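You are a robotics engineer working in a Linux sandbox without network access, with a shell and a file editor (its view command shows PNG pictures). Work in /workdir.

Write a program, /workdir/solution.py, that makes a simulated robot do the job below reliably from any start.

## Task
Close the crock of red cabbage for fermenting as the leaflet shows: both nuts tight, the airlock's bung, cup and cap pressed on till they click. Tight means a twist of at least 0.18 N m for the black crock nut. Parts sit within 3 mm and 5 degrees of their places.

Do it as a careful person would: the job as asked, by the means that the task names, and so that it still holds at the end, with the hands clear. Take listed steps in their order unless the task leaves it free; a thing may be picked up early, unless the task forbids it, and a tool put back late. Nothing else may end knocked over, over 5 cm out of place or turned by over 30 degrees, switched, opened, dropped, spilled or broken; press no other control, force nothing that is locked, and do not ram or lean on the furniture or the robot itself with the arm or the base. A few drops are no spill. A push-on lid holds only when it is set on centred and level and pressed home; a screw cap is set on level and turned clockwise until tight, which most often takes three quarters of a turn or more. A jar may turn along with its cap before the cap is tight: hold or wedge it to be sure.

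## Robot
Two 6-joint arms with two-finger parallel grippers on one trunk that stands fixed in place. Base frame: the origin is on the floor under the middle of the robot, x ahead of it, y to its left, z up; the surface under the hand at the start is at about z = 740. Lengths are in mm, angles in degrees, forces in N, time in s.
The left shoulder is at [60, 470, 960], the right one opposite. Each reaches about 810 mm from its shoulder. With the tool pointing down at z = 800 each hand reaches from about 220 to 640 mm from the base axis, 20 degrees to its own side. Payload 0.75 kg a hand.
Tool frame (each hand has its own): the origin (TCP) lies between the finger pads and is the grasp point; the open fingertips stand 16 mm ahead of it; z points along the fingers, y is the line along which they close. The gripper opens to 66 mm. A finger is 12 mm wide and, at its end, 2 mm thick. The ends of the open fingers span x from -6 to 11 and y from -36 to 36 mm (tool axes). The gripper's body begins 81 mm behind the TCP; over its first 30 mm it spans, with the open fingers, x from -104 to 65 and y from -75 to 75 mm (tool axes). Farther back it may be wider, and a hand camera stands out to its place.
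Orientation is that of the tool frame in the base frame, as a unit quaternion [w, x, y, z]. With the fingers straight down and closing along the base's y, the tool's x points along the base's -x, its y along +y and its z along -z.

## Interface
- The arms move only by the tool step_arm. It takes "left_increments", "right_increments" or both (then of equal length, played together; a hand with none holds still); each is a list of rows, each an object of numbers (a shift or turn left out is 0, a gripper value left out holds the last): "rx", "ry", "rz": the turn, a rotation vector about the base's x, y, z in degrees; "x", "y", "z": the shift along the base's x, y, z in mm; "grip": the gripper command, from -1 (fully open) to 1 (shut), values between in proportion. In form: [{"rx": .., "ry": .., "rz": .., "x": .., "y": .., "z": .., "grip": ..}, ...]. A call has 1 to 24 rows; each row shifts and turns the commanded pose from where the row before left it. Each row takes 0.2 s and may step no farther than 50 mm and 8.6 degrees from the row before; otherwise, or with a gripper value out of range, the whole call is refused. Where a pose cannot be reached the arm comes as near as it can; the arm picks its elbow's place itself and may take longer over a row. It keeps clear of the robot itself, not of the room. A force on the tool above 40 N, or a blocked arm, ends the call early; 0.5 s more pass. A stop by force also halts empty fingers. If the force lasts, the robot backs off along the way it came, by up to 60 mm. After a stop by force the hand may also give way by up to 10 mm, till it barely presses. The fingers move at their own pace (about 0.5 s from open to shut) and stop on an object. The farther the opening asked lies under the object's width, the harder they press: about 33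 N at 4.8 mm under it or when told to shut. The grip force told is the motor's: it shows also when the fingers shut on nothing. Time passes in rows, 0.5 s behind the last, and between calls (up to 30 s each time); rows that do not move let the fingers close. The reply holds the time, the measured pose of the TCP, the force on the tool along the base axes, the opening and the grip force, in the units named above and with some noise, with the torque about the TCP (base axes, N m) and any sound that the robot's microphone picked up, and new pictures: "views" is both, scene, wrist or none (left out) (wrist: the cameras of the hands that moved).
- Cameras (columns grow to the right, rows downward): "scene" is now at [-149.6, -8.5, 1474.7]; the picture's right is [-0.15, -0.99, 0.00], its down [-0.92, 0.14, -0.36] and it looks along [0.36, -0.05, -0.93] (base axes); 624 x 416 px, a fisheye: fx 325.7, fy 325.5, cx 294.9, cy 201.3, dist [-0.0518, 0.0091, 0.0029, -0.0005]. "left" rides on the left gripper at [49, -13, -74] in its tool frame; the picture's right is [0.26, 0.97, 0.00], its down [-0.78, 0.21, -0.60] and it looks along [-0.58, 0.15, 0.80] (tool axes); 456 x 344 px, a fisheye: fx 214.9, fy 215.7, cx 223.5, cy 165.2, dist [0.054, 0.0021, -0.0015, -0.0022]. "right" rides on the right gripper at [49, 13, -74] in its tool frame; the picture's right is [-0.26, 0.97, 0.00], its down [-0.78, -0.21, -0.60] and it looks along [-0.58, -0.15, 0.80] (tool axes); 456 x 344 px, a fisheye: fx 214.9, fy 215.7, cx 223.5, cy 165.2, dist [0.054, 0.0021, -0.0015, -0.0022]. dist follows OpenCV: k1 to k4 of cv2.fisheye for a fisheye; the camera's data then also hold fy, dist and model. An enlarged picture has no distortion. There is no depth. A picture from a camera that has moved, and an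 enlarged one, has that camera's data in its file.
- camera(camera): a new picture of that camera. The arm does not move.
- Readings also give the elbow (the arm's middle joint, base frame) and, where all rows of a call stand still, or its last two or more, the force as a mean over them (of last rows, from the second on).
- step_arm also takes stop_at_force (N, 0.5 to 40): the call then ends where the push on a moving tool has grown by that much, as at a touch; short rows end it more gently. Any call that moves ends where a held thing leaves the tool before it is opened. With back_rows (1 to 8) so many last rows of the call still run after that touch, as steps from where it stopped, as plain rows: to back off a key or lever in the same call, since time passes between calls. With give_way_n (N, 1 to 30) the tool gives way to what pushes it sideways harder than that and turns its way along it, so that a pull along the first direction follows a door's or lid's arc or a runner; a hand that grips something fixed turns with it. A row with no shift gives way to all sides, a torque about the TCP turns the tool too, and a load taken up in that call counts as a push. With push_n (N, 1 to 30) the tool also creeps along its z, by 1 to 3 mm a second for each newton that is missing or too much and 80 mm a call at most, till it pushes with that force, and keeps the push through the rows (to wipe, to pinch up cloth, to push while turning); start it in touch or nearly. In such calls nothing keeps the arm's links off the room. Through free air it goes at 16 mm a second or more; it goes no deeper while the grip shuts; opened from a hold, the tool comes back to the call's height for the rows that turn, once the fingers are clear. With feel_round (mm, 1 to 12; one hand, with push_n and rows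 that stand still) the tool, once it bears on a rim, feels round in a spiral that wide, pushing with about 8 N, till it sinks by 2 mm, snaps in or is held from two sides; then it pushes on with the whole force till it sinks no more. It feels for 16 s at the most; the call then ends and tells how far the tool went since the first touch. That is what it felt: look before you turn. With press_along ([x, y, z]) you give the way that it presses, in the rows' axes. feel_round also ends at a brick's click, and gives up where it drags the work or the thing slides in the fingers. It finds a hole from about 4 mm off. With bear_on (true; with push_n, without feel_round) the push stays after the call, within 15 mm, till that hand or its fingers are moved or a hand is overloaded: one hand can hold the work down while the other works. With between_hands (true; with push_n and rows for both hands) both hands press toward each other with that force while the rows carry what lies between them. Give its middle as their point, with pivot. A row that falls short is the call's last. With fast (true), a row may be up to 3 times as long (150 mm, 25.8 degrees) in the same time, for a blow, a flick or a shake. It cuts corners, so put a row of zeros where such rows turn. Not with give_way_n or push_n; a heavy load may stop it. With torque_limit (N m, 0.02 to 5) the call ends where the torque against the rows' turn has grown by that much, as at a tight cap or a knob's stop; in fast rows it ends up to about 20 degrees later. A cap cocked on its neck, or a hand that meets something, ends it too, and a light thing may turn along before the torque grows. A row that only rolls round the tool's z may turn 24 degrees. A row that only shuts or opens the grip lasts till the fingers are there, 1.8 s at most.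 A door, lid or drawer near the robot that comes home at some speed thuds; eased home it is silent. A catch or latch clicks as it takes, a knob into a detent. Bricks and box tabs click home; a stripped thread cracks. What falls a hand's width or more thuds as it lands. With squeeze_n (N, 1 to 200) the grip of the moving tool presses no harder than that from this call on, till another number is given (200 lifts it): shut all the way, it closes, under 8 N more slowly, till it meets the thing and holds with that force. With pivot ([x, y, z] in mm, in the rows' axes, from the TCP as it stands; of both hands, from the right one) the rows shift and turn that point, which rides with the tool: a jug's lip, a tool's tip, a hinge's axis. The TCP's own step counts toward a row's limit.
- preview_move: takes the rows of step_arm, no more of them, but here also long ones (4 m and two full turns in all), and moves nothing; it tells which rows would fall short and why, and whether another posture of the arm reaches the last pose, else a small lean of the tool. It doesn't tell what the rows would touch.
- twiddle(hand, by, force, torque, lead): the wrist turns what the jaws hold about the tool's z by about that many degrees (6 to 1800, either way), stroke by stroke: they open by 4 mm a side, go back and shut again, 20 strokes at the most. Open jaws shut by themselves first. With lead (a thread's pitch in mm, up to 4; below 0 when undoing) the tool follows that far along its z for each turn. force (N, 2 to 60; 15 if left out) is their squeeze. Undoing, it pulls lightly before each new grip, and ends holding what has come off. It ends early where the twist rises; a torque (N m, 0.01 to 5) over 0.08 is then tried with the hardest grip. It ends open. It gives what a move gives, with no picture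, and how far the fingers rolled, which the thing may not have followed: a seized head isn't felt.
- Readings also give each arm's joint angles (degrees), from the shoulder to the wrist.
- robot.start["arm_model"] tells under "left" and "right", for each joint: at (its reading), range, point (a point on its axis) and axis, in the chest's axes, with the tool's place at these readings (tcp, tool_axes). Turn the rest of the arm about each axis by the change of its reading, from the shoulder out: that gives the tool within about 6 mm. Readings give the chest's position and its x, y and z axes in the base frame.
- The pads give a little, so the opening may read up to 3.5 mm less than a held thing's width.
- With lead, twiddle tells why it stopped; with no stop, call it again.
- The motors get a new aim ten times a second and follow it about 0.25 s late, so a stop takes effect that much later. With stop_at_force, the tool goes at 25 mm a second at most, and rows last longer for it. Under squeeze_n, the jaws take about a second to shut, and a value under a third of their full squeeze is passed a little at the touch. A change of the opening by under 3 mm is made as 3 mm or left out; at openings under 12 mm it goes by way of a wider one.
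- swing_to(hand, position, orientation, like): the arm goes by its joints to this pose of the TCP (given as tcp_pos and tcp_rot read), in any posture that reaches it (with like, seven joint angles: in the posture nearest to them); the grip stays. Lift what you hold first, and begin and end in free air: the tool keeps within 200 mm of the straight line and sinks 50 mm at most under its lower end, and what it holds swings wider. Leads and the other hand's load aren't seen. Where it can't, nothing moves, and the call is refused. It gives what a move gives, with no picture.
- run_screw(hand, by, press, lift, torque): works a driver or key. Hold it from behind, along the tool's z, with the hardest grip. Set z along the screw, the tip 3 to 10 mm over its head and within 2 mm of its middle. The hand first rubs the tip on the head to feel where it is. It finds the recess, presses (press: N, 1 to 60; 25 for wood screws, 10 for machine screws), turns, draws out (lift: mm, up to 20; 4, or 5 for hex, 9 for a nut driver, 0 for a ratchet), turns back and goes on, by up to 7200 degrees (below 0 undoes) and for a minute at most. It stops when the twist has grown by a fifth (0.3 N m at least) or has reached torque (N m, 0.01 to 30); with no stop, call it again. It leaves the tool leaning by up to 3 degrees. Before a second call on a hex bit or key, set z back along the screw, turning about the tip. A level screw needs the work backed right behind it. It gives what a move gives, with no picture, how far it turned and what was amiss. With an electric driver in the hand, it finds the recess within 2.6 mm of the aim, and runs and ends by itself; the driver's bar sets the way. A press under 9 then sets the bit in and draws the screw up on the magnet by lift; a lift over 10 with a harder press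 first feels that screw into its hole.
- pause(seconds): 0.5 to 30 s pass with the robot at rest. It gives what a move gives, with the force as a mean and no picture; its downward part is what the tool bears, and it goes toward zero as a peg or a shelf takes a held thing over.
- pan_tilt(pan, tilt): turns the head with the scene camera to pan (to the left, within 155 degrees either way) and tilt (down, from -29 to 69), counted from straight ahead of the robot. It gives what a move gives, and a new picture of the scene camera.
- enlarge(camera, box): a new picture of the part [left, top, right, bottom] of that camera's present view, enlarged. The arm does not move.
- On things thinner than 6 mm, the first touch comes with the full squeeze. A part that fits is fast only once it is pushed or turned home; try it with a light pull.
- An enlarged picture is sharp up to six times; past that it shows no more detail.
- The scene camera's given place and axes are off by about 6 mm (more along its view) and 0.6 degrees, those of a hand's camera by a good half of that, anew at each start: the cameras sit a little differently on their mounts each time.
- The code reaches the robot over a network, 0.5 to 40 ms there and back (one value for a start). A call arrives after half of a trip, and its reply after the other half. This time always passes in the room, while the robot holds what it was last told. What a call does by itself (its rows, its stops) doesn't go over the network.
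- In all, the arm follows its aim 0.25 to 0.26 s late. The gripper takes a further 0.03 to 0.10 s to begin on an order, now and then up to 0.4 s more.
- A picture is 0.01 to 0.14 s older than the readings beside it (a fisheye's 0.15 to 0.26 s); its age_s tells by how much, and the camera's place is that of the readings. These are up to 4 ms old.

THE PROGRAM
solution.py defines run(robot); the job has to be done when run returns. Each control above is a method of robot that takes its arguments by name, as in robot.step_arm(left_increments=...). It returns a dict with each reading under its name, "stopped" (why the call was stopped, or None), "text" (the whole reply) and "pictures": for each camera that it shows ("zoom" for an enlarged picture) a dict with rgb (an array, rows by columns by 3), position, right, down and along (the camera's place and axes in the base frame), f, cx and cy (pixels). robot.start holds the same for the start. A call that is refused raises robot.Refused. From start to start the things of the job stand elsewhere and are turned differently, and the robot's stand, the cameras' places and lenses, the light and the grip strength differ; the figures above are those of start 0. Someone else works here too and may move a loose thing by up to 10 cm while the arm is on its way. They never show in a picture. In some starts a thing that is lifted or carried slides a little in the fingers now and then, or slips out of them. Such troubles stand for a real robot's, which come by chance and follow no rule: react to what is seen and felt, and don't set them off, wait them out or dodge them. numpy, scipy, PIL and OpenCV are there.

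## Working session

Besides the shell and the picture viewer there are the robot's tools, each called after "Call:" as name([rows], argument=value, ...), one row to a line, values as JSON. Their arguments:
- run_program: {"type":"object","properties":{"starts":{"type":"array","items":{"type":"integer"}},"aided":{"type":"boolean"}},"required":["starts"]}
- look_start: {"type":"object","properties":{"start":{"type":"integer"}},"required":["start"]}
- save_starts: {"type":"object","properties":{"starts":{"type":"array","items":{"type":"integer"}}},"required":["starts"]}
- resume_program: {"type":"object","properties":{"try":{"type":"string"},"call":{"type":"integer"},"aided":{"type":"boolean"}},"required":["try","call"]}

Start 0 reads:
t: 0.0
left_tcp_pos: [343.4, 83.6, 983.2]
left_tcp_rot: [-0.004, 0.001, 1.0, 0.005]
left_force: [0.4, -0.1, 1.2]
left_ft_torque: [-0.05, -0.01, -0.02]
left_gripper_width: 66.1
left_grip_force: 0.1
left_joint angles: [53.7, 25.5, 0.0, 68.8, 0.1, 86.5, 53.5]
left_elbow: [167.9, 323.0, 1205.0]
right_tcp_pos: [372.5, -246.9, 1064.4]
right_tcp_rot: [-0.004, -0.001, 1.0, -0.003]
right_force: [-0.3, 0.3, -0.1]
right_ft_torque: [0.0, 0.01, -0.02]
right_gripper_width: 66.1
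right_grip_force: 0.1
right_joint angles: [35.6, 5.2, 0.0, 82.7, 0.0, 92.8, 35.4]
right_elbow: [130.9, -420.0, 1252.8]
chest position: [-0.0, -0.1, 959.9]
chest axes: [[1.0, 0.0, 0.0], [0.0, 1.0, 0.0], [0.0, 0.0, 1.0]]
head pan, tilt: [-8.4, 68.8]
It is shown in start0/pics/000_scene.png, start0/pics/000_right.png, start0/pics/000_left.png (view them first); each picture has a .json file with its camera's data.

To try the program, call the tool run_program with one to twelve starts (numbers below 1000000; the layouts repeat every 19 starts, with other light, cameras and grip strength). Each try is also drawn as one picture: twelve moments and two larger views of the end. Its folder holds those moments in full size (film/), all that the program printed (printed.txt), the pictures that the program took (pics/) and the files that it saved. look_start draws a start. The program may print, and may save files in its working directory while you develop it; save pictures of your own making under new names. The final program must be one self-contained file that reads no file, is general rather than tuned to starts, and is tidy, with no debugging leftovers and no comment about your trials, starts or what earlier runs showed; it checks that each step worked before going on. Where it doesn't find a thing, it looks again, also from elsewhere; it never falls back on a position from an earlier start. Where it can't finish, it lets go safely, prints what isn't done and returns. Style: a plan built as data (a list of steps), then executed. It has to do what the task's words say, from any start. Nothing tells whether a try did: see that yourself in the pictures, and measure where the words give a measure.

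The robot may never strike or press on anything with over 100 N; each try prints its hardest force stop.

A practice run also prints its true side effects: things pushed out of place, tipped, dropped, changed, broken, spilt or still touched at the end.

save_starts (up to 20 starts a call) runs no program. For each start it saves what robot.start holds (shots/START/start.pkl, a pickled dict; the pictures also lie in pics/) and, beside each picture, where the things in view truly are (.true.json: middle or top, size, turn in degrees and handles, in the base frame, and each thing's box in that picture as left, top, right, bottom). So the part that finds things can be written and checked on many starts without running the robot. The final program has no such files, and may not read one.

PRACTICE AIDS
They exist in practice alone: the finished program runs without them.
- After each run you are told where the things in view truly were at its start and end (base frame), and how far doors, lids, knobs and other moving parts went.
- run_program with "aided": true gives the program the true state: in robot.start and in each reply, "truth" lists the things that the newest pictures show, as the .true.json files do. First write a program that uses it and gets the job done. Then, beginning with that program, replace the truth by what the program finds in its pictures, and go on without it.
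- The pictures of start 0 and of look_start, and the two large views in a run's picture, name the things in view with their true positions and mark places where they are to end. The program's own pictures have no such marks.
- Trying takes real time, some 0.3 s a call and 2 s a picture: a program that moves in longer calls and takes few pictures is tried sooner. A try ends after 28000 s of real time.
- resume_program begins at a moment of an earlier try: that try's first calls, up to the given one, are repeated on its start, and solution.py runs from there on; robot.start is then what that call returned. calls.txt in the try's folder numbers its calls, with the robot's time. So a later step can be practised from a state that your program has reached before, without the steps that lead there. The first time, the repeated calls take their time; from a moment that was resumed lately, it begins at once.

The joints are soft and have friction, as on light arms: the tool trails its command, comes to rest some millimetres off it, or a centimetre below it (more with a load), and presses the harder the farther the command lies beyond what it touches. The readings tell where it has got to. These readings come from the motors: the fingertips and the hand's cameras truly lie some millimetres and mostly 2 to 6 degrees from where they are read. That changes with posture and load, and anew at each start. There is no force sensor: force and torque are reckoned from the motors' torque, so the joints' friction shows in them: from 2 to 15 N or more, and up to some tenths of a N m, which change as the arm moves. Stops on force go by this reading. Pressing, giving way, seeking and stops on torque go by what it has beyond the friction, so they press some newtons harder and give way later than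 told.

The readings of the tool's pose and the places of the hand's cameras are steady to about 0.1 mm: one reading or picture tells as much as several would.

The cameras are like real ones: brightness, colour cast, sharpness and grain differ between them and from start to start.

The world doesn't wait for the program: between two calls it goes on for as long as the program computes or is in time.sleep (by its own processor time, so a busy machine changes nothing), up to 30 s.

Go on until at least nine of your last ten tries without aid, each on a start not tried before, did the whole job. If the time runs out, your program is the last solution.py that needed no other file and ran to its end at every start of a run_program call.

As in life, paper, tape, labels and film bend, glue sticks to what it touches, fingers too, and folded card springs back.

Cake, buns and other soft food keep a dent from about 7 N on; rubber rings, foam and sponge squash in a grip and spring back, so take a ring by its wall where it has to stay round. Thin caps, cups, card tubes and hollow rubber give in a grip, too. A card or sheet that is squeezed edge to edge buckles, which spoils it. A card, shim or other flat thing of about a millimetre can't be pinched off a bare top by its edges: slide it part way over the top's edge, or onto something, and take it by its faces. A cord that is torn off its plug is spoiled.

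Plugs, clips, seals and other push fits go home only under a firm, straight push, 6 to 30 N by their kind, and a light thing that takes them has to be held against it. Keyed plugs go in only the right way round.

```bash
cd /workdir; ls -laR . | head -50; nproc; free -g; python3 -V; cat start0/pics/*.json
```

```text
.:
total 16
drwxr-xr-x  4 agent agent 4096 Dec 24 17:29 .
drwxr-xr-x 22 root  root  4096 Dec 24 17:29 ..
drwxr-xr-x  2 agent agent 4096 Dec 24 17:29 pics
drwxr-xr-x  3 agent agent 4096 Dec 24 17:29 start0

./pics:
total 8
drwxr-xr-x 2 agent agent 4096 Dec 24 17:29 .
drwxr-xr-x 4 agent agent 4096 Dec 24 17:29 ..

./start0:
total 12
drwxr-xr-x 3 agent agent 4096 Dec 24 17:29 .
drwxr-xr-x 4 agent agent 4096 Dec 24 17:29 ..
drwxr-xr-x 2 agent agent 4096 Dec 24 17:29 pics

./start0/pics:
total 800
drwxr-xr-x 2 agent agent   4096 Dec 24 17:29 .
drwxr-xr-x 3 agent agent   4096 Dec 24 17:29 ..
-rw-r--r-- 1 agent agent    271 Jan  1  1970 000_left.json
-rw-r--r-- 1 agent agent 225136 Jan  1  1970 000_left.png
-rw-r--r-- 1 agent agent    275 Jan  1  1970 000_right.json
-rw-r--r-- 1 agent agent 232096 Jan  1  1970 000_right.png
-rw-r--r-- 1 agent agent    272 Jan  1  1970 000_scene.json
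-rw-r--r-- 1 agent agent 336944 Jan  1  1970 000_scene.png
2
               total        used        free      shared  buff/cache   available
Mem:               3           0           3           0           0           3
Swap:              0           0           0
Python 3.13.15
{"position": [295.4, 70.4, 1056.8], "right": [-0.2536, 0.9673, 0.0111], "down": [0.7811, 0.1979, 0.5923], "along": [0.5707, 0.1589, -0.8057], "f": 214.9, "cx": 223.5, "cy": 165.2, "fy": 215.7, "dist": [0.054, 0.0021, -0.0015, -0.0022], "model": "fisheye", "age_s": 0.204}{"position": [324.0, -233.0, 1137.8], "right": [0.2552, 0.9669, -0.0097], "down": [0.7807, -0.2001, 0.5921], "along": [0.5704, -0.1587, -0.8058], "f": 214.9, "cx": 223.5, "cy": 165.2, "fy": 215.7, "dist": [0.054, 0.0021, -0.0015, -0.0022], "model": "fisheye", "age_s": 0.159}{"position": [-149.6, -8.5, 1474.7], "right": [-0.1464, -0.9892, 0.0], "down": [-0.922, 0.1365, -0.3624], "along": [0.3585, -0.0531, -0.932], "f": 325.7, "cx": 294.9, "cy": 201.3, "fy": 325.5, "dist": [-0.0518, 0.0091, 0.0029, -0.0005], "model": "fisheye", "age_s": 0.239}
```

View /workdir/start0/pics/000_scene.png

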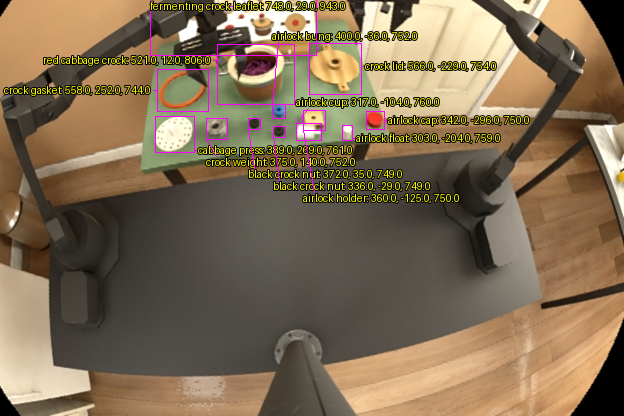

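View /workdir/start0/pics/000_right.png

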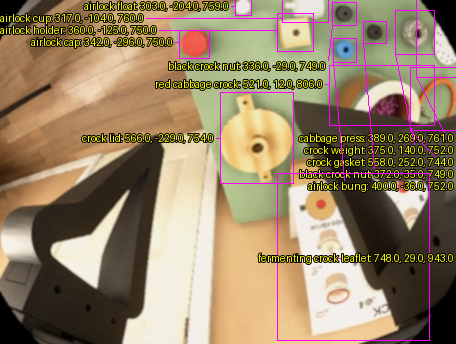

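View /workdir/start0/pics/000_left.png

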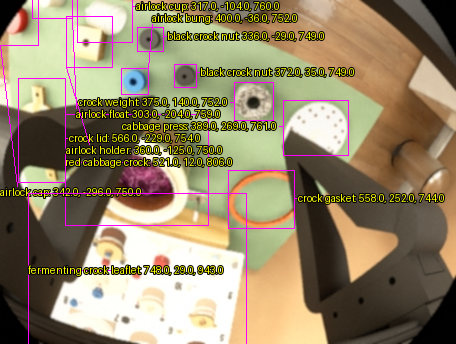

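Call:
save_starts(starts=[0,1,2,3,4,5,6,7,8,9,10,11,12,13,14,15,16,17,18])

```text
shots/0: start.pkl, pics/000_scene.true.json, pics/000_right.true.json, pics/000_left.true.json
shots/1: start.pkl, pics/000_scene.true.json, pics/000_right.true.json, pics/000_left.true.json
shots/2: start.pkl, pics/000_scene.true.json, pics/000_right.true.json, pics/000_left.true.json
shots/3: start.pkl, pics/000_scene.true.json, pics/000_right.true.json, pics/000_left.true.json
shots/4: start.pkl, pics/000_scene.true.json, pics/000_right.true.json, pics/000_left.true.json
shots/5: start.pkl, pics/000_scene.true.json, pics/000_right.true.json, pics/000_left.true.json
shots/6: start.pkl, pics/000_scene.true.json, pics/000_right.true.json, pics/000_left.true.json
shots/7: start.pkl, pics/000_scene.true.json, pics/000_right.true.json, pics/000_left.true.json
shots/8: start.pkl, pics/000_scene.true.json, pics/000_right.true.json, pics/000_left.true.json
shots/9: start.pkl, pics/000_scene.true.json, pics/000_right.true.json, pics/000_left.true.json
shots/10: start.pkl, pics/000_scene.true.json, pics/000_right.true.json, pics/000_left.true.json
shots/11: start.pkl, pics/000_scene.true.json, pics/000_right.true.json, pics/000_left.true.json
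shots/12: start.pkl, pics/000_scene.true.json, pics/000_right.true.json, pics/000_left.true.json
shots/13: start.pkl, pics/000_scene.true.json, pics/000_right.true.json, pics/000_left.true.json
shots/14: start.pkl, pics/000_scene.true.json, pics/000_right.true.json, pics/000_left.true.json
shots/15: start.pkl, pics/000_scene.true.json, pics/000_right.true.json, pics/000_left.true.json
shots/16: start.pkl, pics/000_scene.true.json, pics/000_right.true.json, pics/000_left.true.json
shots/17: start.pkl, pics/000_scene.true.json, pics/000_right.true.json, pics/000_left.true.json
shots/18: start.pkl, pics/000_scene.true.json, pics/000_right.true.json, pics/000_left.true.json
```

```bash
cd /workdir; cat > solution.py <<'EOF'
import numpy as np, pickle
from PIL import Image
def run(robot):
    print({k:v for k,v in robot.start.items() if k!='pictures'})
    r=robot.pan_tilt(pan=0,tilt=40)
    print(r['text'])
    print(r.keys())
    for b in ([220,60,380,220],[200,150,400,320]):
        r=robot.enlarge(camera='scene',box=b)
        print(r['text'])
    print({k:v for k,v in r['pictures']['zoom'].items() if k!='rgb'})
EOF
```

```text
(no output)
```

Call:
run_program(starts=[0], aided=true)

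```text
start 0: the program ran to its end; ended at 1 s after 3 calls; force stops 0; side effects: none; picture: runs/002_start0/film.png
truly, at the start (base frame, mm): red cabbage crock middle [521.0, 12.0, 806.0], turned -88.0 degrees; cabbage press middle [389.0, 269.0, 761.0], turned 71.0 degrees; crock weight middle [375.0, 140.0, 752.0], turned 174.0 degrees; crock gasket middle [558.0, 252.0, 744.0], turned -90.0 degrees; crock lid middle [566.0, -229.0, 754.0], turned 4.0 degrees; airlock float middle [303.0, -204.0, 759.0], turned 47.0 degrees; black crock nut middle [372.0, 35.0, 749.0], turned -126.0 degrees; black crock nut middle [336.0, -29.0, 749.0], turned 49.0 degrees; airlock bung middle [400.0, -36.0, 752.0], turned 125.0 degrees; airlock cup middle [317.0, -104.0, 760.0], turned -44.0 degrees; airlock cap middle [342.0, -296.0, 750.0], turned 82.0 degrees; airlock holder middle [360.0, -125.0, 750.0], turned -90.0 degrees; fermenting crock leaflet middle [748.0, 29.0, 943.0], turned -91.0 degrees
truly, at the end (base frame, mm): red cabbage crock middle [521.0, 12.0, 806.0], turned -88.0 degrees; cabbage press middle [389.0, 269.0, 761.0], turned 71.0 degrees; crock weight middle [375.0, 140.0, 752.0], turned 174.0 degrees; crock gasket middle [558.0, 252.0, 744.0], turned -90.0 degrees; crock lid middle [566.0, -229.0, 754.0], turned 4.0 degrees; airlock float middle [303.0, -204.0, 759.0], turned 47.0 degrees; black crock nut middle [372.0, 35.0, 749.0], turned -126.0 degrees; black crock nut middle [336.0, -29.0, 749.0], turned 49.0 degrees; airlock bung middle [400.0, -36.0, 752.0], turned 125.0 degrees; airlock cup middle [317.0, -104.0, 760.0], turned -44.0 degrees; airlock cap middle [342.0, -296.0, 750.0], turned 82.0 degrees; airlock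 holder middle [360.0, -125.0, 750.0], turned -90.0 degrees; fermenting crock leaflet middle [748.0, 29.0, 943.0], turned -91.0 degrees
922, 0.0], [0.0, 0.0, 0.0], [0.8058, 0.5922, 0.0], [-0.5906, 0.8035, 0.0746], [0.8057, 0.5923, -0.0019], [0.0099, -0.0102, 0.9999]], 'slides': [False, False, False, False, False, False, False], 'tcp': [343.5, 83.7, 23.1], 'tool_axes': [[-1.0, 0.0021, 0.0091], [0.0021, 0.9999, 0.0102], [-0.0091, 0.0102, -0.9999]]}, 'right': {'at': [35.56, 5.24, 0.0, 82.7, -0.02, 92.77, 35.44], 'range': [[-175.0, 175.0], [-104.0, 70.0], [0.0, 0.0], [2.0, 178.0], [-175.0, 175.0], [-105.0, 126.0], [-175.0, 175.0]], 'point': [[60.0, -470.0, -48.0], [60.0, -470.0, 0.0], [60.0, -470.0, 0.0], [130.5, -419.6, 293.3], [293.1, -303.3, 300.5], [374.4, -245.2, 304.1], [373.4, -246.0, 199.4]], 'axis': [[0.0, 0.0, 1.0], [-0.5816, 0.8135, 0.0], [0.0, 0.0, 0.0], [-0.5816, 0.8135, 0.0], [0.813, 0.5812, 0.036], [-0.5816, 0.8135, -0.0004], [-0.0097, -0.0075, -0.9999]], 'slides': [False, False, False, False, False, False, False], 'tcp': [372.5, -246.7, 104.4], 'tool_axes': [[-1.0, -0.0012, 0.0089], [-0.0013, 1.0, -0.0074], [-0.0089, -0.0075, -0.9999]]}}}
t: 1.4
left_tcp_pos: [343.4, 83.6, 983.2]
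left_tcp_rot: [-0.004, 0.001, 1.0, 0.005]
left_force: [-0.2, -1.0, 0.7]
left_ft_torque: [0.05, 0.06, 0.01]
left_gripper_width: 66.1
left_grip_force: 0.1
left_joint angles: [53.7, 25.5, 0.0, 68.8, 0.1, 86.5, 53.5]
left_elbow: [167.9, 323.0, 1205.0]
right_tcp_pos: [372.9, -246.7, 1064.3]
right_tcp_rot: [-0.003, -0.001, 1.0, -0.003]
right_force: [3.3, 2.0, 2.3]
right_ft_torque: [-0.16, 0.17, 0.05]
right_gripper_width: 66.1
right_grip_force: 0.0
right_joint angles: [35.6, 5.2, 0.0, 82.7, 0.0, 92.6, 35.4]
right_elbow: [129.9, -419.9, 1252.9]
chest position: [-0.0, -0.1, 959.9]
chest axes: [[1.0, 0.0, 0.0], [0.0, 1.0, 0.0], [0.0, 0.0, 1.0]]
head pan, tilt: [0.0, 40.0]
dict_keys(['stopped', 'text', 't', 'left_tcp_pos', 'left_tcp_rot', 'left_force', 'left_ft_torque', 'left_gripper_width', 'left_grip_force', 'left_joint angles', 'left_elbow', 'right_tcp_pos', 'right_tcp_rot', 'right_force', 'right_ft_torque', 'right_gripper_width', 'right_grip_force', 'right_joint angles', 'right_elbow', 'chest position', 'chest axes', 'head pan, tilt', 'truth', 'pictures'])
3.51 times; it has an f, cx and cy of its own
2.84 times; it has an f, cx and cy of its own
{'position': array([-1.1750e+02,  1.0000e-01,  1.5126e+03]), 'right': array([ 8.e-04, -1.e+00,  0.e+00]), 'down': array([-6.423e-01, -5.000e-04, -7.665e-01]), 'along': array([ 7.665e-01,  6.000e-04, -6.423e-01]), 'f': 925.0, 'cx': 294.5, 'cy': 202.5, 'age_s': 0.225}
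```

```bash
cd /workdir; ls -R runs shots/0; cat runs/002_start0/printed.txt | head -c 9000; cat shots/0/pics/000_scene.true.json
```

```text
runs:
002_start0

runs/002_start0:
calls.txt
film
film.png
pics
printed.txt
solution.py

runs/002_start0/film:
00_0s.png
01_0s.png
02_0s.png
03_1s.png
04_1s.png
05_1s.png
06_1s.png
07_1s.png
08_1s.png
09_1s.png
10_1s.png
11_1s.png

runs/002_start0/pics:
000_left.json
000_left.png
000_right.json
000_right.png
000_scene.json
000_scene.png
001_scene.json
001_scene.png
002_zoom.json
002_zoom.png
003_zoom.json
003_zoom.png

shots/0:
pics
start.pkl

shots/0/pics:
000_left.json
000_left.png
000_left.true.json
000_right.json
000_right.png
000_right.true.json
000_scene.json
000_scene.png
000_scene.true.json
{'stopped': None, 'text': 't: 0.0\nleft_tcp_pos: [343.4, 83.6, 983.2]\nleft_tcp_rot: [-0.004, 0.001, 1.0, 0.005]\nleft_force: [0.4, -0.1, 1.2]\nleft_ft_torque: [-0.05, -0.01, -0.02]\nleft_gripper_width: 66.1\nleft_grip_force: 0.1\nleft_joint angles: [53.7, 25.5, 0.0, 68.8, 0.1, 86.5, 53.5]\nleft_elbow: [167.9, 323.0, 1205.0]\nright_tcp_pos: [372.5, -246.9, 1064.4]\nright_tcp_rot: [-0.004, -0.001, 1.0, -0.003]\nright_force: [-0.3, 0.3, -0.1]\nright_ft_torque: [0.0, 0.01, -0.02]\nright_gripper_width: 66.1\nright_grip_force: 0.1\nright_joint angles: [35.6, 5.2, 0.0, 82.7, 0.0, 92.8, 35.4]\nright_elbow: [130.9, -420.0, 1252.8]\nchest position: [-0.0, -0.1, 959.9]\nchest axes: [[1.0, 0.0, 0.0], [0.0, 1.0, 0.0], [0.0, 0.0, 1.0]]\nhead pan, tilt: [-8.4, 68.8]', 't': 0.0, 'left_tcp_pos': [343.4, 83.6, 983.2], 'left_tcp_rot': [-0.004, 0.001, 1.0, 0.005], 'left_force': [0.4, -0.1, 1.2], 'left_ft_torque': [-0.05, -0.01, -0.02], 'left_gripper_width': 66.1, 'left_grip_force': 0.1, 'left_joint angles': [53.7, 25.5, 0.0, 68.8, 0.1, 86.5, 53.5], 'left_elbow':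 [167.9, 323.0, 1205.0], 'right_tcp_pos': [372.5, -246.9, 1064.4], 'right_tcp_rot': [-0.004, -0.001, 1.0, -0.003], 'right_force': [-0.3, 0.3, -0.1], 'right_ft_torque': [0.0, 0.01, -0.02], 'right_gripper_width': 66.1, 'right_grip_force': 0.1, 'right_joint angles': [35.6, 5.2, 0.0, 82.7, 0.0, 92.8, 35.4], 'right_elbow': [130.9, -420.0, 1252.8], 'chest position': [-0.0, -0.1, 959.9], 'chest axes': [[1.0, 0.0, 0.0], [0.0, 1.0, 0.0], [0.0, 0.0, 1.0]], 'head pan, tilt': [-8.4, 68.8], 'truth': [{'name': 'red cabbage crock', 'centre': [521.0, 12.0, 806.0], 'size': [212.0, 156.0, 133.0], 'yaw': -88.0, 'tilt': 0, 'foot_top_z': [740.0, 873.0]}, {'name': 'cabbage press', 'centre': [389.0, 269.0, 761.0], 'size': [116.0, 116.0, 42.0], 'yaw': 71.0, 'tilt': 0, 'foot_top_z': [740.0, 782.0]}, {'name': 'crock weight', 'centre': [375.0, 140.0, 752.0], 'size': [54.0, 54.0, 24.0], 'yaw': 174.0, 'tilt': 0, 'foot_top_z': [740.0, 764.0]}, {'name': 'crock gasket', 'centre': [558.0, 252.0, 744.0], 'size': [154.0, 154.0, 9.0], 'yaw': -90.0, 'tilt': 0, 'foot_top_z': [740.0, 749.0]}, {'name': 'crock lid', 'centre': [566.0, -229.0, 754.0], 'size': [220.0, 156.0, 28.0], 'yaw': 4.0, 'tilt': 0, 'foot_top_z': [740.0, 768.0]}, {'name': 'airlock float', 'centre': [303.0, -204.0, 759.0], 'size': [22.0, 22.0, 38.0], 'yaw': 47.0, 'tilt': 0, 'foot_top_z': [740.0, 778.0]}, {'name': 'black crock nut', 'centre': [372.0, 35.0, 749.0], 'size': [30.0, 30.0, 18.0], 'yaw': -126.0, 'tilt': 0, 'foot_top_z': [740.0, 758.0]}, {'name': 'black crock nut', 'centre': [336.0, -29.0, 749.0], 'size': [30.0, 30.0, 18.0], 'yaw': 49.0, 'tilt': 0, 'foot_top_z': [740.0, 758.0]}, {'name': 'airlock bung', 'centre': [400.0, -36.0, 752.0], 'size': [34.0, 34.0, 24.0], 'yaw': 125.0, 'tilt': 0, 'foot_top_z': [740.0, 764.0]}, {'name': 'airlock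 cup', 'centre': [317.0, -104.0, 760.0], 'size': [44.0, 44.0, 62.0], 'yaw': -44.0, 'tilt': 85, 'foot_top_z': [733.0, 787.0]}, {'name': 'airlock cap', 'centre': [342.0, -296.0, 750.0], 'size': [46.0, 46.0, 21.0], 'yaw': 82.0, 'tilt': 0, 'foot_top_z': [740.0, 761.0]}, {'name': 'airlock holder', 'centre': [360.0, -125.0, 750.0], 'size': [48.0, 48.0, 21.0], 'yaw': -90.0, 'tilt': 0, 'foot_top_z': [740.0, 761.0]}, {'name': 'fermenting crock leaflet', 'centre': [748.0, 29.0, 943.0], 'size': [420.0, 193.0, 265.0], 'yaw': -91.0, 'tilt': 0, 'foot_top_z': [810.0, 1075.0]}], 'arm_model': {'left': {'at': [53.69, 25.47, 0.0, 68.82, 0.11, 86.53, 53.51], 'range': [[-175.0, 175.0], [-104.0, 70.0], [0.0, 0.0], [2.0, 178.0], [-175.0, 175.0], [-105.0, 126.0], [-175.0, 175.0]], 'point': [[60.0, 470.0, -48.1], [60.0, 470.0, 0.0], [60.0, 470.0, 0.0], [168.2, 322.7, 245.3], [286.3, 162.0, 230.3], [345.4, 81.7, 222.9], [344.4, 82.8, 118.1]], 'axis': [[0.0, 0.0, -1.0], [0.8058, 0.5922, 0.0], [0.0, 0.0, 0.0], [0.8058, 0.5922, 0.0], [-0.5906, 0.8035, 0.0746], [0.8057, 0.5923, -0.0019], [0.0099, -0.0102, 0.9999]], 'slides': [False, False, False, False, False, False, False], 'tcp': [343.5, 83.7, 23.1], 'tool_axes': [[-1.0, 0.0021, 0.0091], [0.0021, 0.9999, 0.0102], [-0.0091, 0.0102, -0.9999]]}, 'right': {'at': [35.56, 5.24, 0.0, 82.7, -0.02, 92.77, 35.44], 'range': [[-175.0, 175.0], [-104.0, 70.0], [0.0, 0.0], [2.0, 178.0], [-175.0, 175.0], [-105.0, 126.0], [-175.0, 175.0]], 'point': [[60.0, -470.0, -48.0], [60.0, -470.0, 0.0], [60.0, -470.0, 0.0], [130.5, -419.6, 293.3], [293.1, -303.3, 300.5], [374.4, -245.2, 304.1], [373.4, -246.0, 199.4]], 'axis': [[0.0, 0.0, 1.0], [-0.5816, 0.8135, 0.0], [0.0, 0.0, 0.0], [-0.5816, 0.8135, 0.0], [0.813, 0.5812, 0.036], [-0.5816, 0.8135, -0.0004], [-0.0097, -0.0075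, -0.9999]], 'slides': [False, False, False, False, False, False, False], 'tcp': [372.5, -246.7, 104.4], 'tool_axes': [[-1.0, -0.0012, 0.0089], [-0.0013, 1.0, -0.0074], [-0.0089, -0.0075, -0.9999]]}}}
t: 1.4
left_tcp_pos: [343.4, 83.6, 983.2]
left_tcp_rot: [-0.004, 0.001, 1.0, 0.005]
left_force: [-0.2, -1.0, 0.7]
left_ft_torque: [0.05, 0.06, 0.01]
left_gripper_width: 66.1
left_grip_force: 0.1
left_joint angles: [53.7, 25.5, 0.0, 68.8, 0.1, 86.5, 53.5]
left_elbow: [167.9, 323.0, 1205.0]
right_tcp_pos: [372.9, -246.7, 1064.3]
right_tcp_rot: [-0.003, -0.001, 1.0, -0.003]
right_force: [3.3, 2.0, 2.3]
right_ft_torque: [-0.16, 0.17, 0.05]
right_gripper_width: 66.1
right_grip_force: 0.0
right_joint angles: [35.6, 5.2, 0.0, 82.7, 0.0, 92.6, 35.4]
right_elbow: [129.9, -419.9, 1252.9]
chest position: [-0.0, -0.1, 959.9]
chest axes: [[1.0, 0.0, 0.0], [0.0, 1.0, 0.0], [0.0, 0.0, 1.0]]
head pan, tilt: [0.0, 40.0]
dict_keys(['stopped', 'text', 't', 'left_tcp_pos', 'left_tcp_rot', 'left_force', 'left_ft_torque', 'left_gripper_width', 'left_grip_force', 'left_joint angles', 'left_elbow', 'right_tcp_pos', 'right_tcp_rot', 'right_force', 'right_ft_torque', 'right_gripper_width', 'right_grip_force', 'right_joint angles', 'right_elbow', 'chest position', 'chest axes', 'head pan, tilt', 'truth', 'pictures'])
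3.51 times; it has an f, cx and cy of its own
2.84 times; it has an f, cx and cy of its own
{'position': array([-1.1750e+02,  1.0000e-01,  1.5126e+03]), 'right': array([ 8.e-04, -1.e+00,  0.e+00]), 'down': array([-6.423e-01, -5.000e-04, -7.665e-01]), 'along': array([ 7.665e-01,  6.000e-04, -6.423e-01]), 'f': 925.0, 'cx': 294.5, 'cy': 202.5, 'age_s': 0.225}
{"time_s": 0.0, "things": [{"name": "red cabbage crock", "centre": [521.0, 12.0, 806.0], "size": [212.0, 156.0, 133.0], "yaw": -88.0, "tilt": 0, "foot_top_z": [740.0, 873.0], "box": [217, 44, 294, 104]}, {"name": "cabbage press", "centre": [389.0, 269.0, 761.0], "size": [116.0, 116.0, 42.0], "yaw": 71.0, "tilt": 0, "foot_top_z": [740.0, 782.0], "box": [155, 116, 194, 152]}, {"name": "crock weight", "centre": [375.0, 140.0, 752.0], "size": [54.0, 54.0, 24.0], "yaw": 174.0, "tilt": 0, "foot_top_z": [740.0, 764.0], "box": [206, 118, 227, 139]}, {"name": "crock gasket", "centre": [558.0, 252.0, 744.0], "size": [154.0, 154.0, 9.0], "yaw": -90.0, "tilt": 0, "foot_top_z": [740.0, 749.0], "box": [157, 69, 208, 111]}, {"name": "crock lid", "centre": [566.0, -229.0, 754.0], "size": [220.0, 156.0, 28.0], "yaw": 4.0, "tilt": 0, "foot_top_z": [740.0, 768.0], "box": [309, 43, 361, 94]}, {"name": "airlock float", "centre": [303.0, -204.0, 759.0], "size": [22.0, 22.0, 38.0], "yaw": 47.0, "tilt": 0, "foot_top_z": [740.0, 778.0], "box": [342, 125, 352, 140]}, {"name": "black crock nut", "centre": [372.0, 35.0, 749.0], "size": [30.0, 30.0, 18.0], "yaw": -126.0, "tilt": 0, "foot_top_z": [740.0, 758.0], "box": [248, 118, 260, 129]}, {"name": "black crock nut", "centre": [336.0, -29.0, 749.0], "size": [30.0, 30.0, 18.0], "yaw": 49.0, "tilt": 0, "foot_top_z": [740.0, 758.0], "box": [273, 126, 285, 137]}, {"name": "airlock bung", "centre": [400.0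, -36.0, 752.0], "size": [34.0, 34.0, 24.0], "yaw": 125.0, "tilt": 0, "foot_top_z": [740.0, 764.0], "box": [272, 104, 285, 118]}, {"name": "airlock cup", "centre": [317.0, -104.0, 760.0], "size": [44.0, 44.0, 62.0], "yaw": -44.0, "tilt": 85, "foot_top_z": [733.0, 787.0], "box": [296, 123, 321, 140]}, {"name": "airlock cap", "centre": [342.0, -296.0, 750.0], "size": [46.0, 46.0, 21.0], "yaw": 82.0, "tilt": 0, "foot_top_z": [740.0, 761.0], "box": [366, 111, 384, 129]}, {"name": "airlock holder", "centre": [360.0, -125.0, 750.0], "size": [48.0, 48.0, 21.0], "yaw": -90.0, "tilt": 0, "foot_top_z": [740.0, 761.0], "box": [303, 110, 325, 130]}, {"name": "fermenting crock leaflet", "centre": [748.0, 29.0, 943.0], "size": [420.0, 193.0, 265.0], "yaw": -91.0, "tilt": 0, "foot_top_z": [810.0, 1075.0], "box": [150, -54, 316, 55]}]}
```

View /workdir/runs/002_start0/film.png

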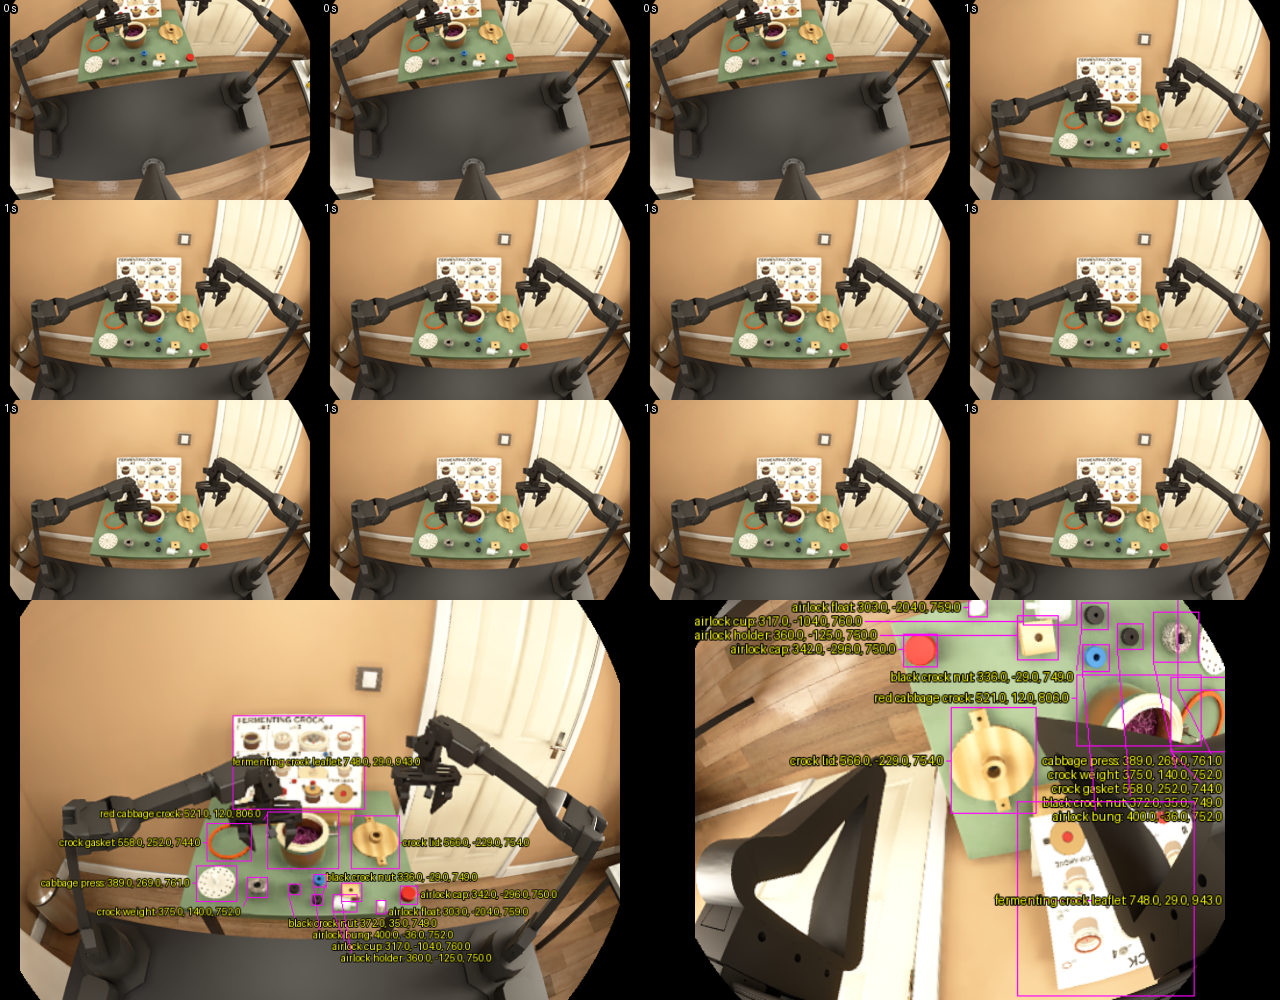

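```bash
cd /workdir; cat > solution.py <<'EOF'
import numpy as np, pickle
from PIL import Image
def run(robot):
    r=robot.step_arm(left_increments=[{'y':35,'z':10,'x':-5}]*10,right_increments=[{'y':-20,'x':-7}]*10)
    r=robot.pan_tilt(pan=0,tilt=45)
    for b in ([215,85,360,200],[220,85,295,140],[285,85,360,140],[220,130,295,185],[285,130,360,185],[160,170,260,240],[245,170,345,240],[320,170,420,240],[160,225,260,295],[245,225,345,295],[320,225,420,295]):
        r=robot.enlarge(camera='scene',box=b)
        print(r['text'], r['pictures']['zoom']['rgb'].shape)
EOF
python3 - <<'EOF'
import pickle,json
import numpy as np
for s in range(19):
    st=pickle.load(open(f'/workdir/shots/{s}/start.pkl','rb'))
    T={}
    for c in ('scene','left','right'):
        for t in json.load(open(f'/workdir/shots/{s}/pics/000_{c}.true.json'))['things']:
            T[(t['name'],tuple(t['centre']))]=t
    print('---',s,st['left_tcp_pos'],st['right_tcp_pos'],st['head pan, tilt'],st['chest position'])
    for k,t in T.items():
        print('  ',t['name'],t['centre'],t['size'],t['yaw'],t['tilt'],t['foot_top_z'])
EOF
```

```text
--- 0 [343.4, 83.6, 983.2] [372.5, -246.9, 1064.4] [-8.4, 68.8] [-0.0, -0.1, 959.9]
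   red cabbage crock [521.0, 12.0, 806.0] [212.0, 156.0, 133.0] -88.0 0 [740.0, 873.0]
   cabbage press [389.0, 269.0, 761.0] [116.0, 116.0, 42.0] 71.0 0 [740.0, 782.0]
   crock weight [375.0, 140.0, 752.0] [54.0, 54.0, 24.0] 174.0 0 [740.0, 764.0]
   crock gasket [558.0, 252.0, 744.0] [154.0, 154.0, 9.0] -90.0 0 [740.0, 749.0]
   crock lid [566.0, -229.0, 754.0] [220.0, 156.0, 28.0] 4.0 0 [740.0, 768.0]
   airlock float [303.0, -204.0, 759.0] [22.0, 22.0, 38.0] 47.0 0 [740.0, 778.0]
   black crock nut [372.0, 35.0, 749.0] [30.0, 30.0, 18.0] -126.0 0 [740.0, 758.0]
   black crock nut [336.0, -29.0, 749.0] [30.0, 30.0, 18.0] 49.0 0 [740.0, 758.0]
   airlock bung [400.0, -36.0, 752.0] [34.0, 34.0, 24.0] 125.0 0 [740.0, 764.0]
   airlock cup [317.0, -104.0, 760.0] [44.0, 44.0, 62.0] -44.0 85 [733.0, 787.0]
   airlock cap [342.0, -296.0, 750.0] [46.0, 46.0, 21.0] 82.0 0 [740.0, 761.0]
   airlock holder [360.0, -125.0, 750.0] [48.0, 48.0, 21.0] -90.0 0 [740.0, 761.0]
   fermenting crock leaflet [748.0, 29.0, 943.0] [420.0, 193.0, 265.0] -91.0 0 [810.0, 1075.0]
--- 1 [266.6, 114.6, 1083.8] [367.4, -200.3, 1038.6] [28.7, 44.7] [-0.1, -0.0, 959.9]
   red cabbage crock [528.0, 43.0, 806.0] [212.0, 156.0, 133.0] -96.0 0 [740.0, 873.0]
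   cabbage press [394.0, 275.0, 761.0] [116.0, 116.0, 42.0] -85.0 0 [740.0, 782.0]
   crock weight [377.0, 145.0, 752.0] [54.0, 54.0, 24.0] -22.0 0 [740.0, 764.0]
   crock gasket [558.0, 252.0, 744.0] [154.0, 154.0, 9.0] -90.0 0 [740.0, 749.0]
   crock lid [543.0, -192.0, 754.0] [220.0, 156.0, 28.0] -5.0 0 [740.0, 768.0]
   airlock float [335.0, -1.0, 759.0] [22.0, 22.0, 38.0] 63.0 0 [740.0, 778.0]
   black crock nut [362.0, 71.0, 749.0] [30.0, 30.0, 18.0] -161.0 0 [740.0, 758.0]
   black crock nut [308.0, 103.0, 749.0] [30.0, 30.0, 18.0] -103.0 0 [740.0, 758.0]
   airlock bung [372.0, -65.0, 752.0] [34.0, 34.0, 24.0] 36.0 0 [740.0, 764.0]
   airlock cup [336.0, -210.0, 760.0] [44.0, 44.0, 62.0] -102.0 85 [733.0, 787.0]
   airlock cap [345.0, -258.0, 750.0] [46.0, 46.0, 21.0] 72.0 0 [740.0, 761.0]
   airlock holder [331.0, -133.0, 750.0] [48.0, 48.0, 21.0] -93.0 0 [740.0, 761.0]
--- 2 [340.3, 243.9, 1093.8] [345.5, -78.2, 1042.3] [25.8, 46.0] [0.1, 0.1, 960.0]
   red cabbage crock [581.0, 195.0, 806.0] [212.0, 156.0, 133.0] -94.0 0 [740.0, 873.0]
   cabbage press [419.0, 440.0, 761.0] [116.0, 116.0, 42.0] -87.0 0 [740.0, 782.0]
   crock weight [396.0, 302.0, 752.0] [54.0, 54.0, 24.0] 23.0 0 [740.0, 764.0]
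   crock gasket [607.0, 418.0, 744.0] [154.0, 154.0, 9.0] -95.0 0 [740.0, 749.0]
   crock lid [613.0, -81.0, 754.0] [220.0, 156.0, 28.0] 2.0 0 [740.0, 768.0]
   airlock float [363.0, -59.0, 759.0] [22.0, 22.0, 38.0] 89.0 0 [740.0, 778.0]
   black crock nut [434.0, 134.0, 749.0] [30.0, 30.0, 18.0] 21.0 0 [740.0, 758.0]
   black crock nut [362.0, 173.0, 749.0] [30.0, 30.0, 18.0] 169.0 0 [740.0, 758.0]
   airlock bung [565.0, 43.0, 752.0] [34.0, 34.0, 24.0] 179.0 0 [740.0, 764.0]
   airlock cup [431.0, -35.0, 760.0] [44.0, 44.0, 62.0] 4.0 85 [731.0, 788.0]
   airlock cap [384.0, -130.0, 750.0] [46.0, 46.0, 21.0] -118.0 0 [740.0, 761.0]
   airlock holder [410.0, 25.0, 750.0] [48.0, 48.0, 21.0] -90.0 0 [740.0, 761.0]
--- 3 [307.1, 177.1, 1077.7] [325.9, -139.0, 1027.9] [8.7, 47.0] [-0.1, -0.2, 960.1]
   red cabbage crock [475.0, 70.0, 806.0] [212.0, 156.0, 133.0] -90.0 0 [740.0, 873.0]
   cabbage press [298.0, 314.0, 761.0] [116.0, 116.0, 42.0] -91.0 0 [740.0, 782.0]
   crock weight [321.0, 197.0, 752.0] [54.0, 54.0, 24.0] -70.0 0 [740.0, 764.0]
   crock gasket [502.0, 302.0, 744.0] [154.0, 154.0, 9.0] 51.0 0 [740.0, 749.0]
   crock lid [513.0, -156.0, 754.0] [220.0, 156.0, 28.0] 2.0 0 [740.0, 768.0]
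   airlock float [362.0, -68.0, 759.0] [22.0, 22.0, 38.0] 119.0 0 [740.0, 778.0]
   black crock nut [286.0, 86.0, 749.0] [30.0, 30.0, 18.0] -68.0 0 [740.0, 758.0]
   black crock nut [357.0, 27.0, 749.0] [30.0, 30.0, 18.0] -15.0 0 [740.0, 758.0]
   airlock bung [345.0, 99.0, 752.0] [34.0, 34.0, 24.0] -121.0 0 [740.0, 764.0]
   airlock cup [282.0, -151.0, 760.0] [44.0, 44.0, 62.0] 141.0 85 [731.0, 788.0]
   airlock cap [316.0, -211.0, 750.0] [46.0, 46.0, 21.0] -20.0 0 [740.0, 761.0]
   airlock holder [297.0, -58.0, 750.0] [48.0, 48.0, 21.0] -82.0 0 [740.0, 761.0]
   fermenting crock leaflet [677.0, 80.0, 943.0] [420.0, 193.0, 265.0] -90.0 0 [810.0, 1075.0]
--- 4 [380.4, 172.2, 983.7] [356.5, -218.3, 1059.7] [29.0, 38.6] [-0.0, 0.1, 959.9]
   red cabbage crock [564.0, 79.0, 806.0] [212.0, 156.0, 133.0] -92.0 0 [740.0, 873.0]
   cabbage press [417.0, 330.0, 761.0] [116.0, 116.0, 42.0] -94.0 0 [740.0, 782.0]
   crock weight [410.0, 223.0, 752.0] [54.0, 54.0, 24.0] -84.0 0 [740.0, 764.0]
   crock gasket [573.0, 295.0, 744.0] [154.0, 154.0, 9.0] -88.0 0 [740.0, 749.0]
   crock lid [593.0, -152.0, 754.0] [220.0, 156.0, 28.0] -3.0 0 [740.0, 768.0]
   airlock float [357.0, -134.0, 759.0] [22.0, 22.0, 38.0] 122.0 0 [740.0, 778.0]
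   black crock nut [405.0, 4.0, 749.0] [30.0, 30.0, 18.0] 174.0 0 [740.0, 758.0]
   black crock nut [431.0, 94.0, 749.0] [30.0, 30.0, 18.0] -82.0 0 [740.0, 758.0]
   airlock bung [442.0, -217.0, 752.0] [34.0, 34.0, 24.0] 79.0 0 [740.0, 764.0]
   airlock cup [415.0, -88.0, 776.0] [44.0, 44.0, 62.0] -80.0 0 [745.0, 807.0]
   airlock cap [375.0, -214.0, 750.0] [46.0, 46.0, 21.0] 30.0 0 [740.0, 761.0]
   airlock holder [415.0, -88.0, 750.0] [48.0, 48.0, 21.0] -80.0 0 [740.0, 761.0]
   fermenting crock leaflet [779.0, 70.0, 943.0] [420.0, 193.0, 265.0] -90.0 0 [810.0, 1075.0]
--- 5 [340.3, 98.7, 983.6] [426.3, -285.7, 1044.7] [-1.7, 32.1] [0.1, 0.0, 959.8]
   red cabbage crock [532.0, -47.0, 806.0] [212.0, 156.0, 133.0] -88.0 0 [740.0, 873.0]
   cabbage press [392.0, 229.0, 761.0] [116.0, 116.0, 42.0] 176.0 0 [740.0, 782.0]
   crock weight [369.0, 104.0, 752.0] [54.0, 54.0, 24.0] -6.0 0 [740.0, 764.0]
   crock gasket [558.0, 202.0, 744.0] [154.0, 154.0, 9.0] -90.0 0 [740.0, 749.0]
   crock lid [555.0, -276.0, 754.0] [220.0, 156.0, 28.0] -3.0 0 [740.0, 768.0]
   airlock float [411.0, -259.0, 759.0] [22.0, 22.0, 38.0] 10.0 0 [740.0, 778.0]
   black crock nut [383.0, -27.0, 749.0] [30.0, 30.0, 18.0] -167.0 0 [740.0, 758.0]
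   black crock nut [445.0, 127.0, 749.0] [30.0, 30.0, 18.0] -118.0 0 [740.0, 758.0]
   airlock bung [322.0, 0.0, 752.0] [34.0, 34.0, 24.0] 175.0 0 [740.0, 764.0]
   airlock cup [329.0, -192.0, 764.0] [44.0, 44.0, 62.0] -120.0 96 [738.0, 790.0]
   airlock cap [345.0, -329.0, 750.0] [46.0, 46.0, 21.0] -44.0 0 [740.0, 761.0]
   airlock holder [371.0, -180.0, 750.0] [48.0, 48.0, 21.0] -74.0 0 [740.0, 761.0]
   fermenting crock leaflet [729.0, -30.0, 943.0] [420.0, 193.0, 265.0] -90.0 0 [810.0, 1075.0]Traceback (most recent call last):
  File "<stdin>", line 11, in <module>
KeyError: 'size'
```

Call:
run_program(starts=[0])

```text
start 0: the program ran to its end; ended at 4 s after 13 calls; force stops 0; side effects: none; picture: runs/003_start0/film.png
truly, at the start (base frame, mm): red cabbage crock middle [521.0, 12.0, 806.0], turned -88.0 degrees; cabbage press middle [389.0, 269.0, 761.0], turned 71.0 degrees; crock weight middle [375.0, 140.0, 752.0], turned 174.0 degrees; crock gasket middle [558.0, 252.0, 744.0], turned -90.0 degrees; crock lid middle [566.0, -229.0, 754.0], turned 4.0 degrees; airlock float middle [303.0, -204.0, 759.0], turned 47.0 degrees; black crock nut middle [372.0, 35.0, 749.0], turned -126.0 degrees; black crock nut middle [336.0, -29.0, 749.0], turned 49.0 degrees; airlock bung middle [400.0, -36.0, 752.0], turned 125.0 degrees; airlock cup middle [317.0, -104.0, 760.0], turned -44.0 degrees; airlock cap middle [342.0, -296.0, 750.0], turned 82.0 degrees; airlock holder middle [360.0, -125.0, 750.0], turned -90.0 degrees; fermenting crock leaflet middle [748.0, 29.0, 943.0], turned -91.0 degrees
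truly, at the end (base frame, mm): red cabbage crock middle [521.0, 12.0, 806.0], turned -88.0 degrees; cabbage press middle [389.0, 269.0, 761.0], turned 71.0 degrees; crock weight middle [375.0, 140.0, 752.0], turned 174.0 degrees; crock gasket middle [558.0, 252.0, 744.0], turned -90.0 degrees; crock lid middle [566.0, -229.0, 754.0], turned 4.0 degrees; airlock float middle [303.0, -204.0, 759.0], turned 47.0 degrees; black crock nut middle [372.0, 35.0, 749.0], turned -126.0 degrees; black crock nut middle [336.0, -29.0, 749.0], turned 49.0 degrees; airlock bung middle [400.0, -36.0, 752.0], turned 125.0 degrees; airlock cup middle [317.0, -104.0, 760.0], turned -44.0 degrees; airlock cap middle [342.0, -296.0, 750.0], turned 82.0 degrees
4.00 times; it has an f, cx and cy of its own (624, 624, 3)
7.15 times; it has an f, cx and cy of its own (624, 624, 3)
7.15 times; it has an f, cx and cy of its own (624, 624, 3)
7.15 times; it has an f, cx and cy of its own (624, 624, 3)
7.15 times; it has an f, cx and cy of its own (624, 624, 3)
5.65 times; it has an f, cx and cy of its own (624, 624, 3)
6.15 times; it has an f, cx and cy of its own (624, 624, 3)
5.76 times; it has an f, cx and cy of its own (624, 624, 3)
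5.44 times; it has an f, cx and cy of its own (624, 624, 3)
5.98 times; it has an f, cx and cy of its own (624, 624, 3)
5.55 times; it has an f, cx and cy of its own (624, 624, 3)
```

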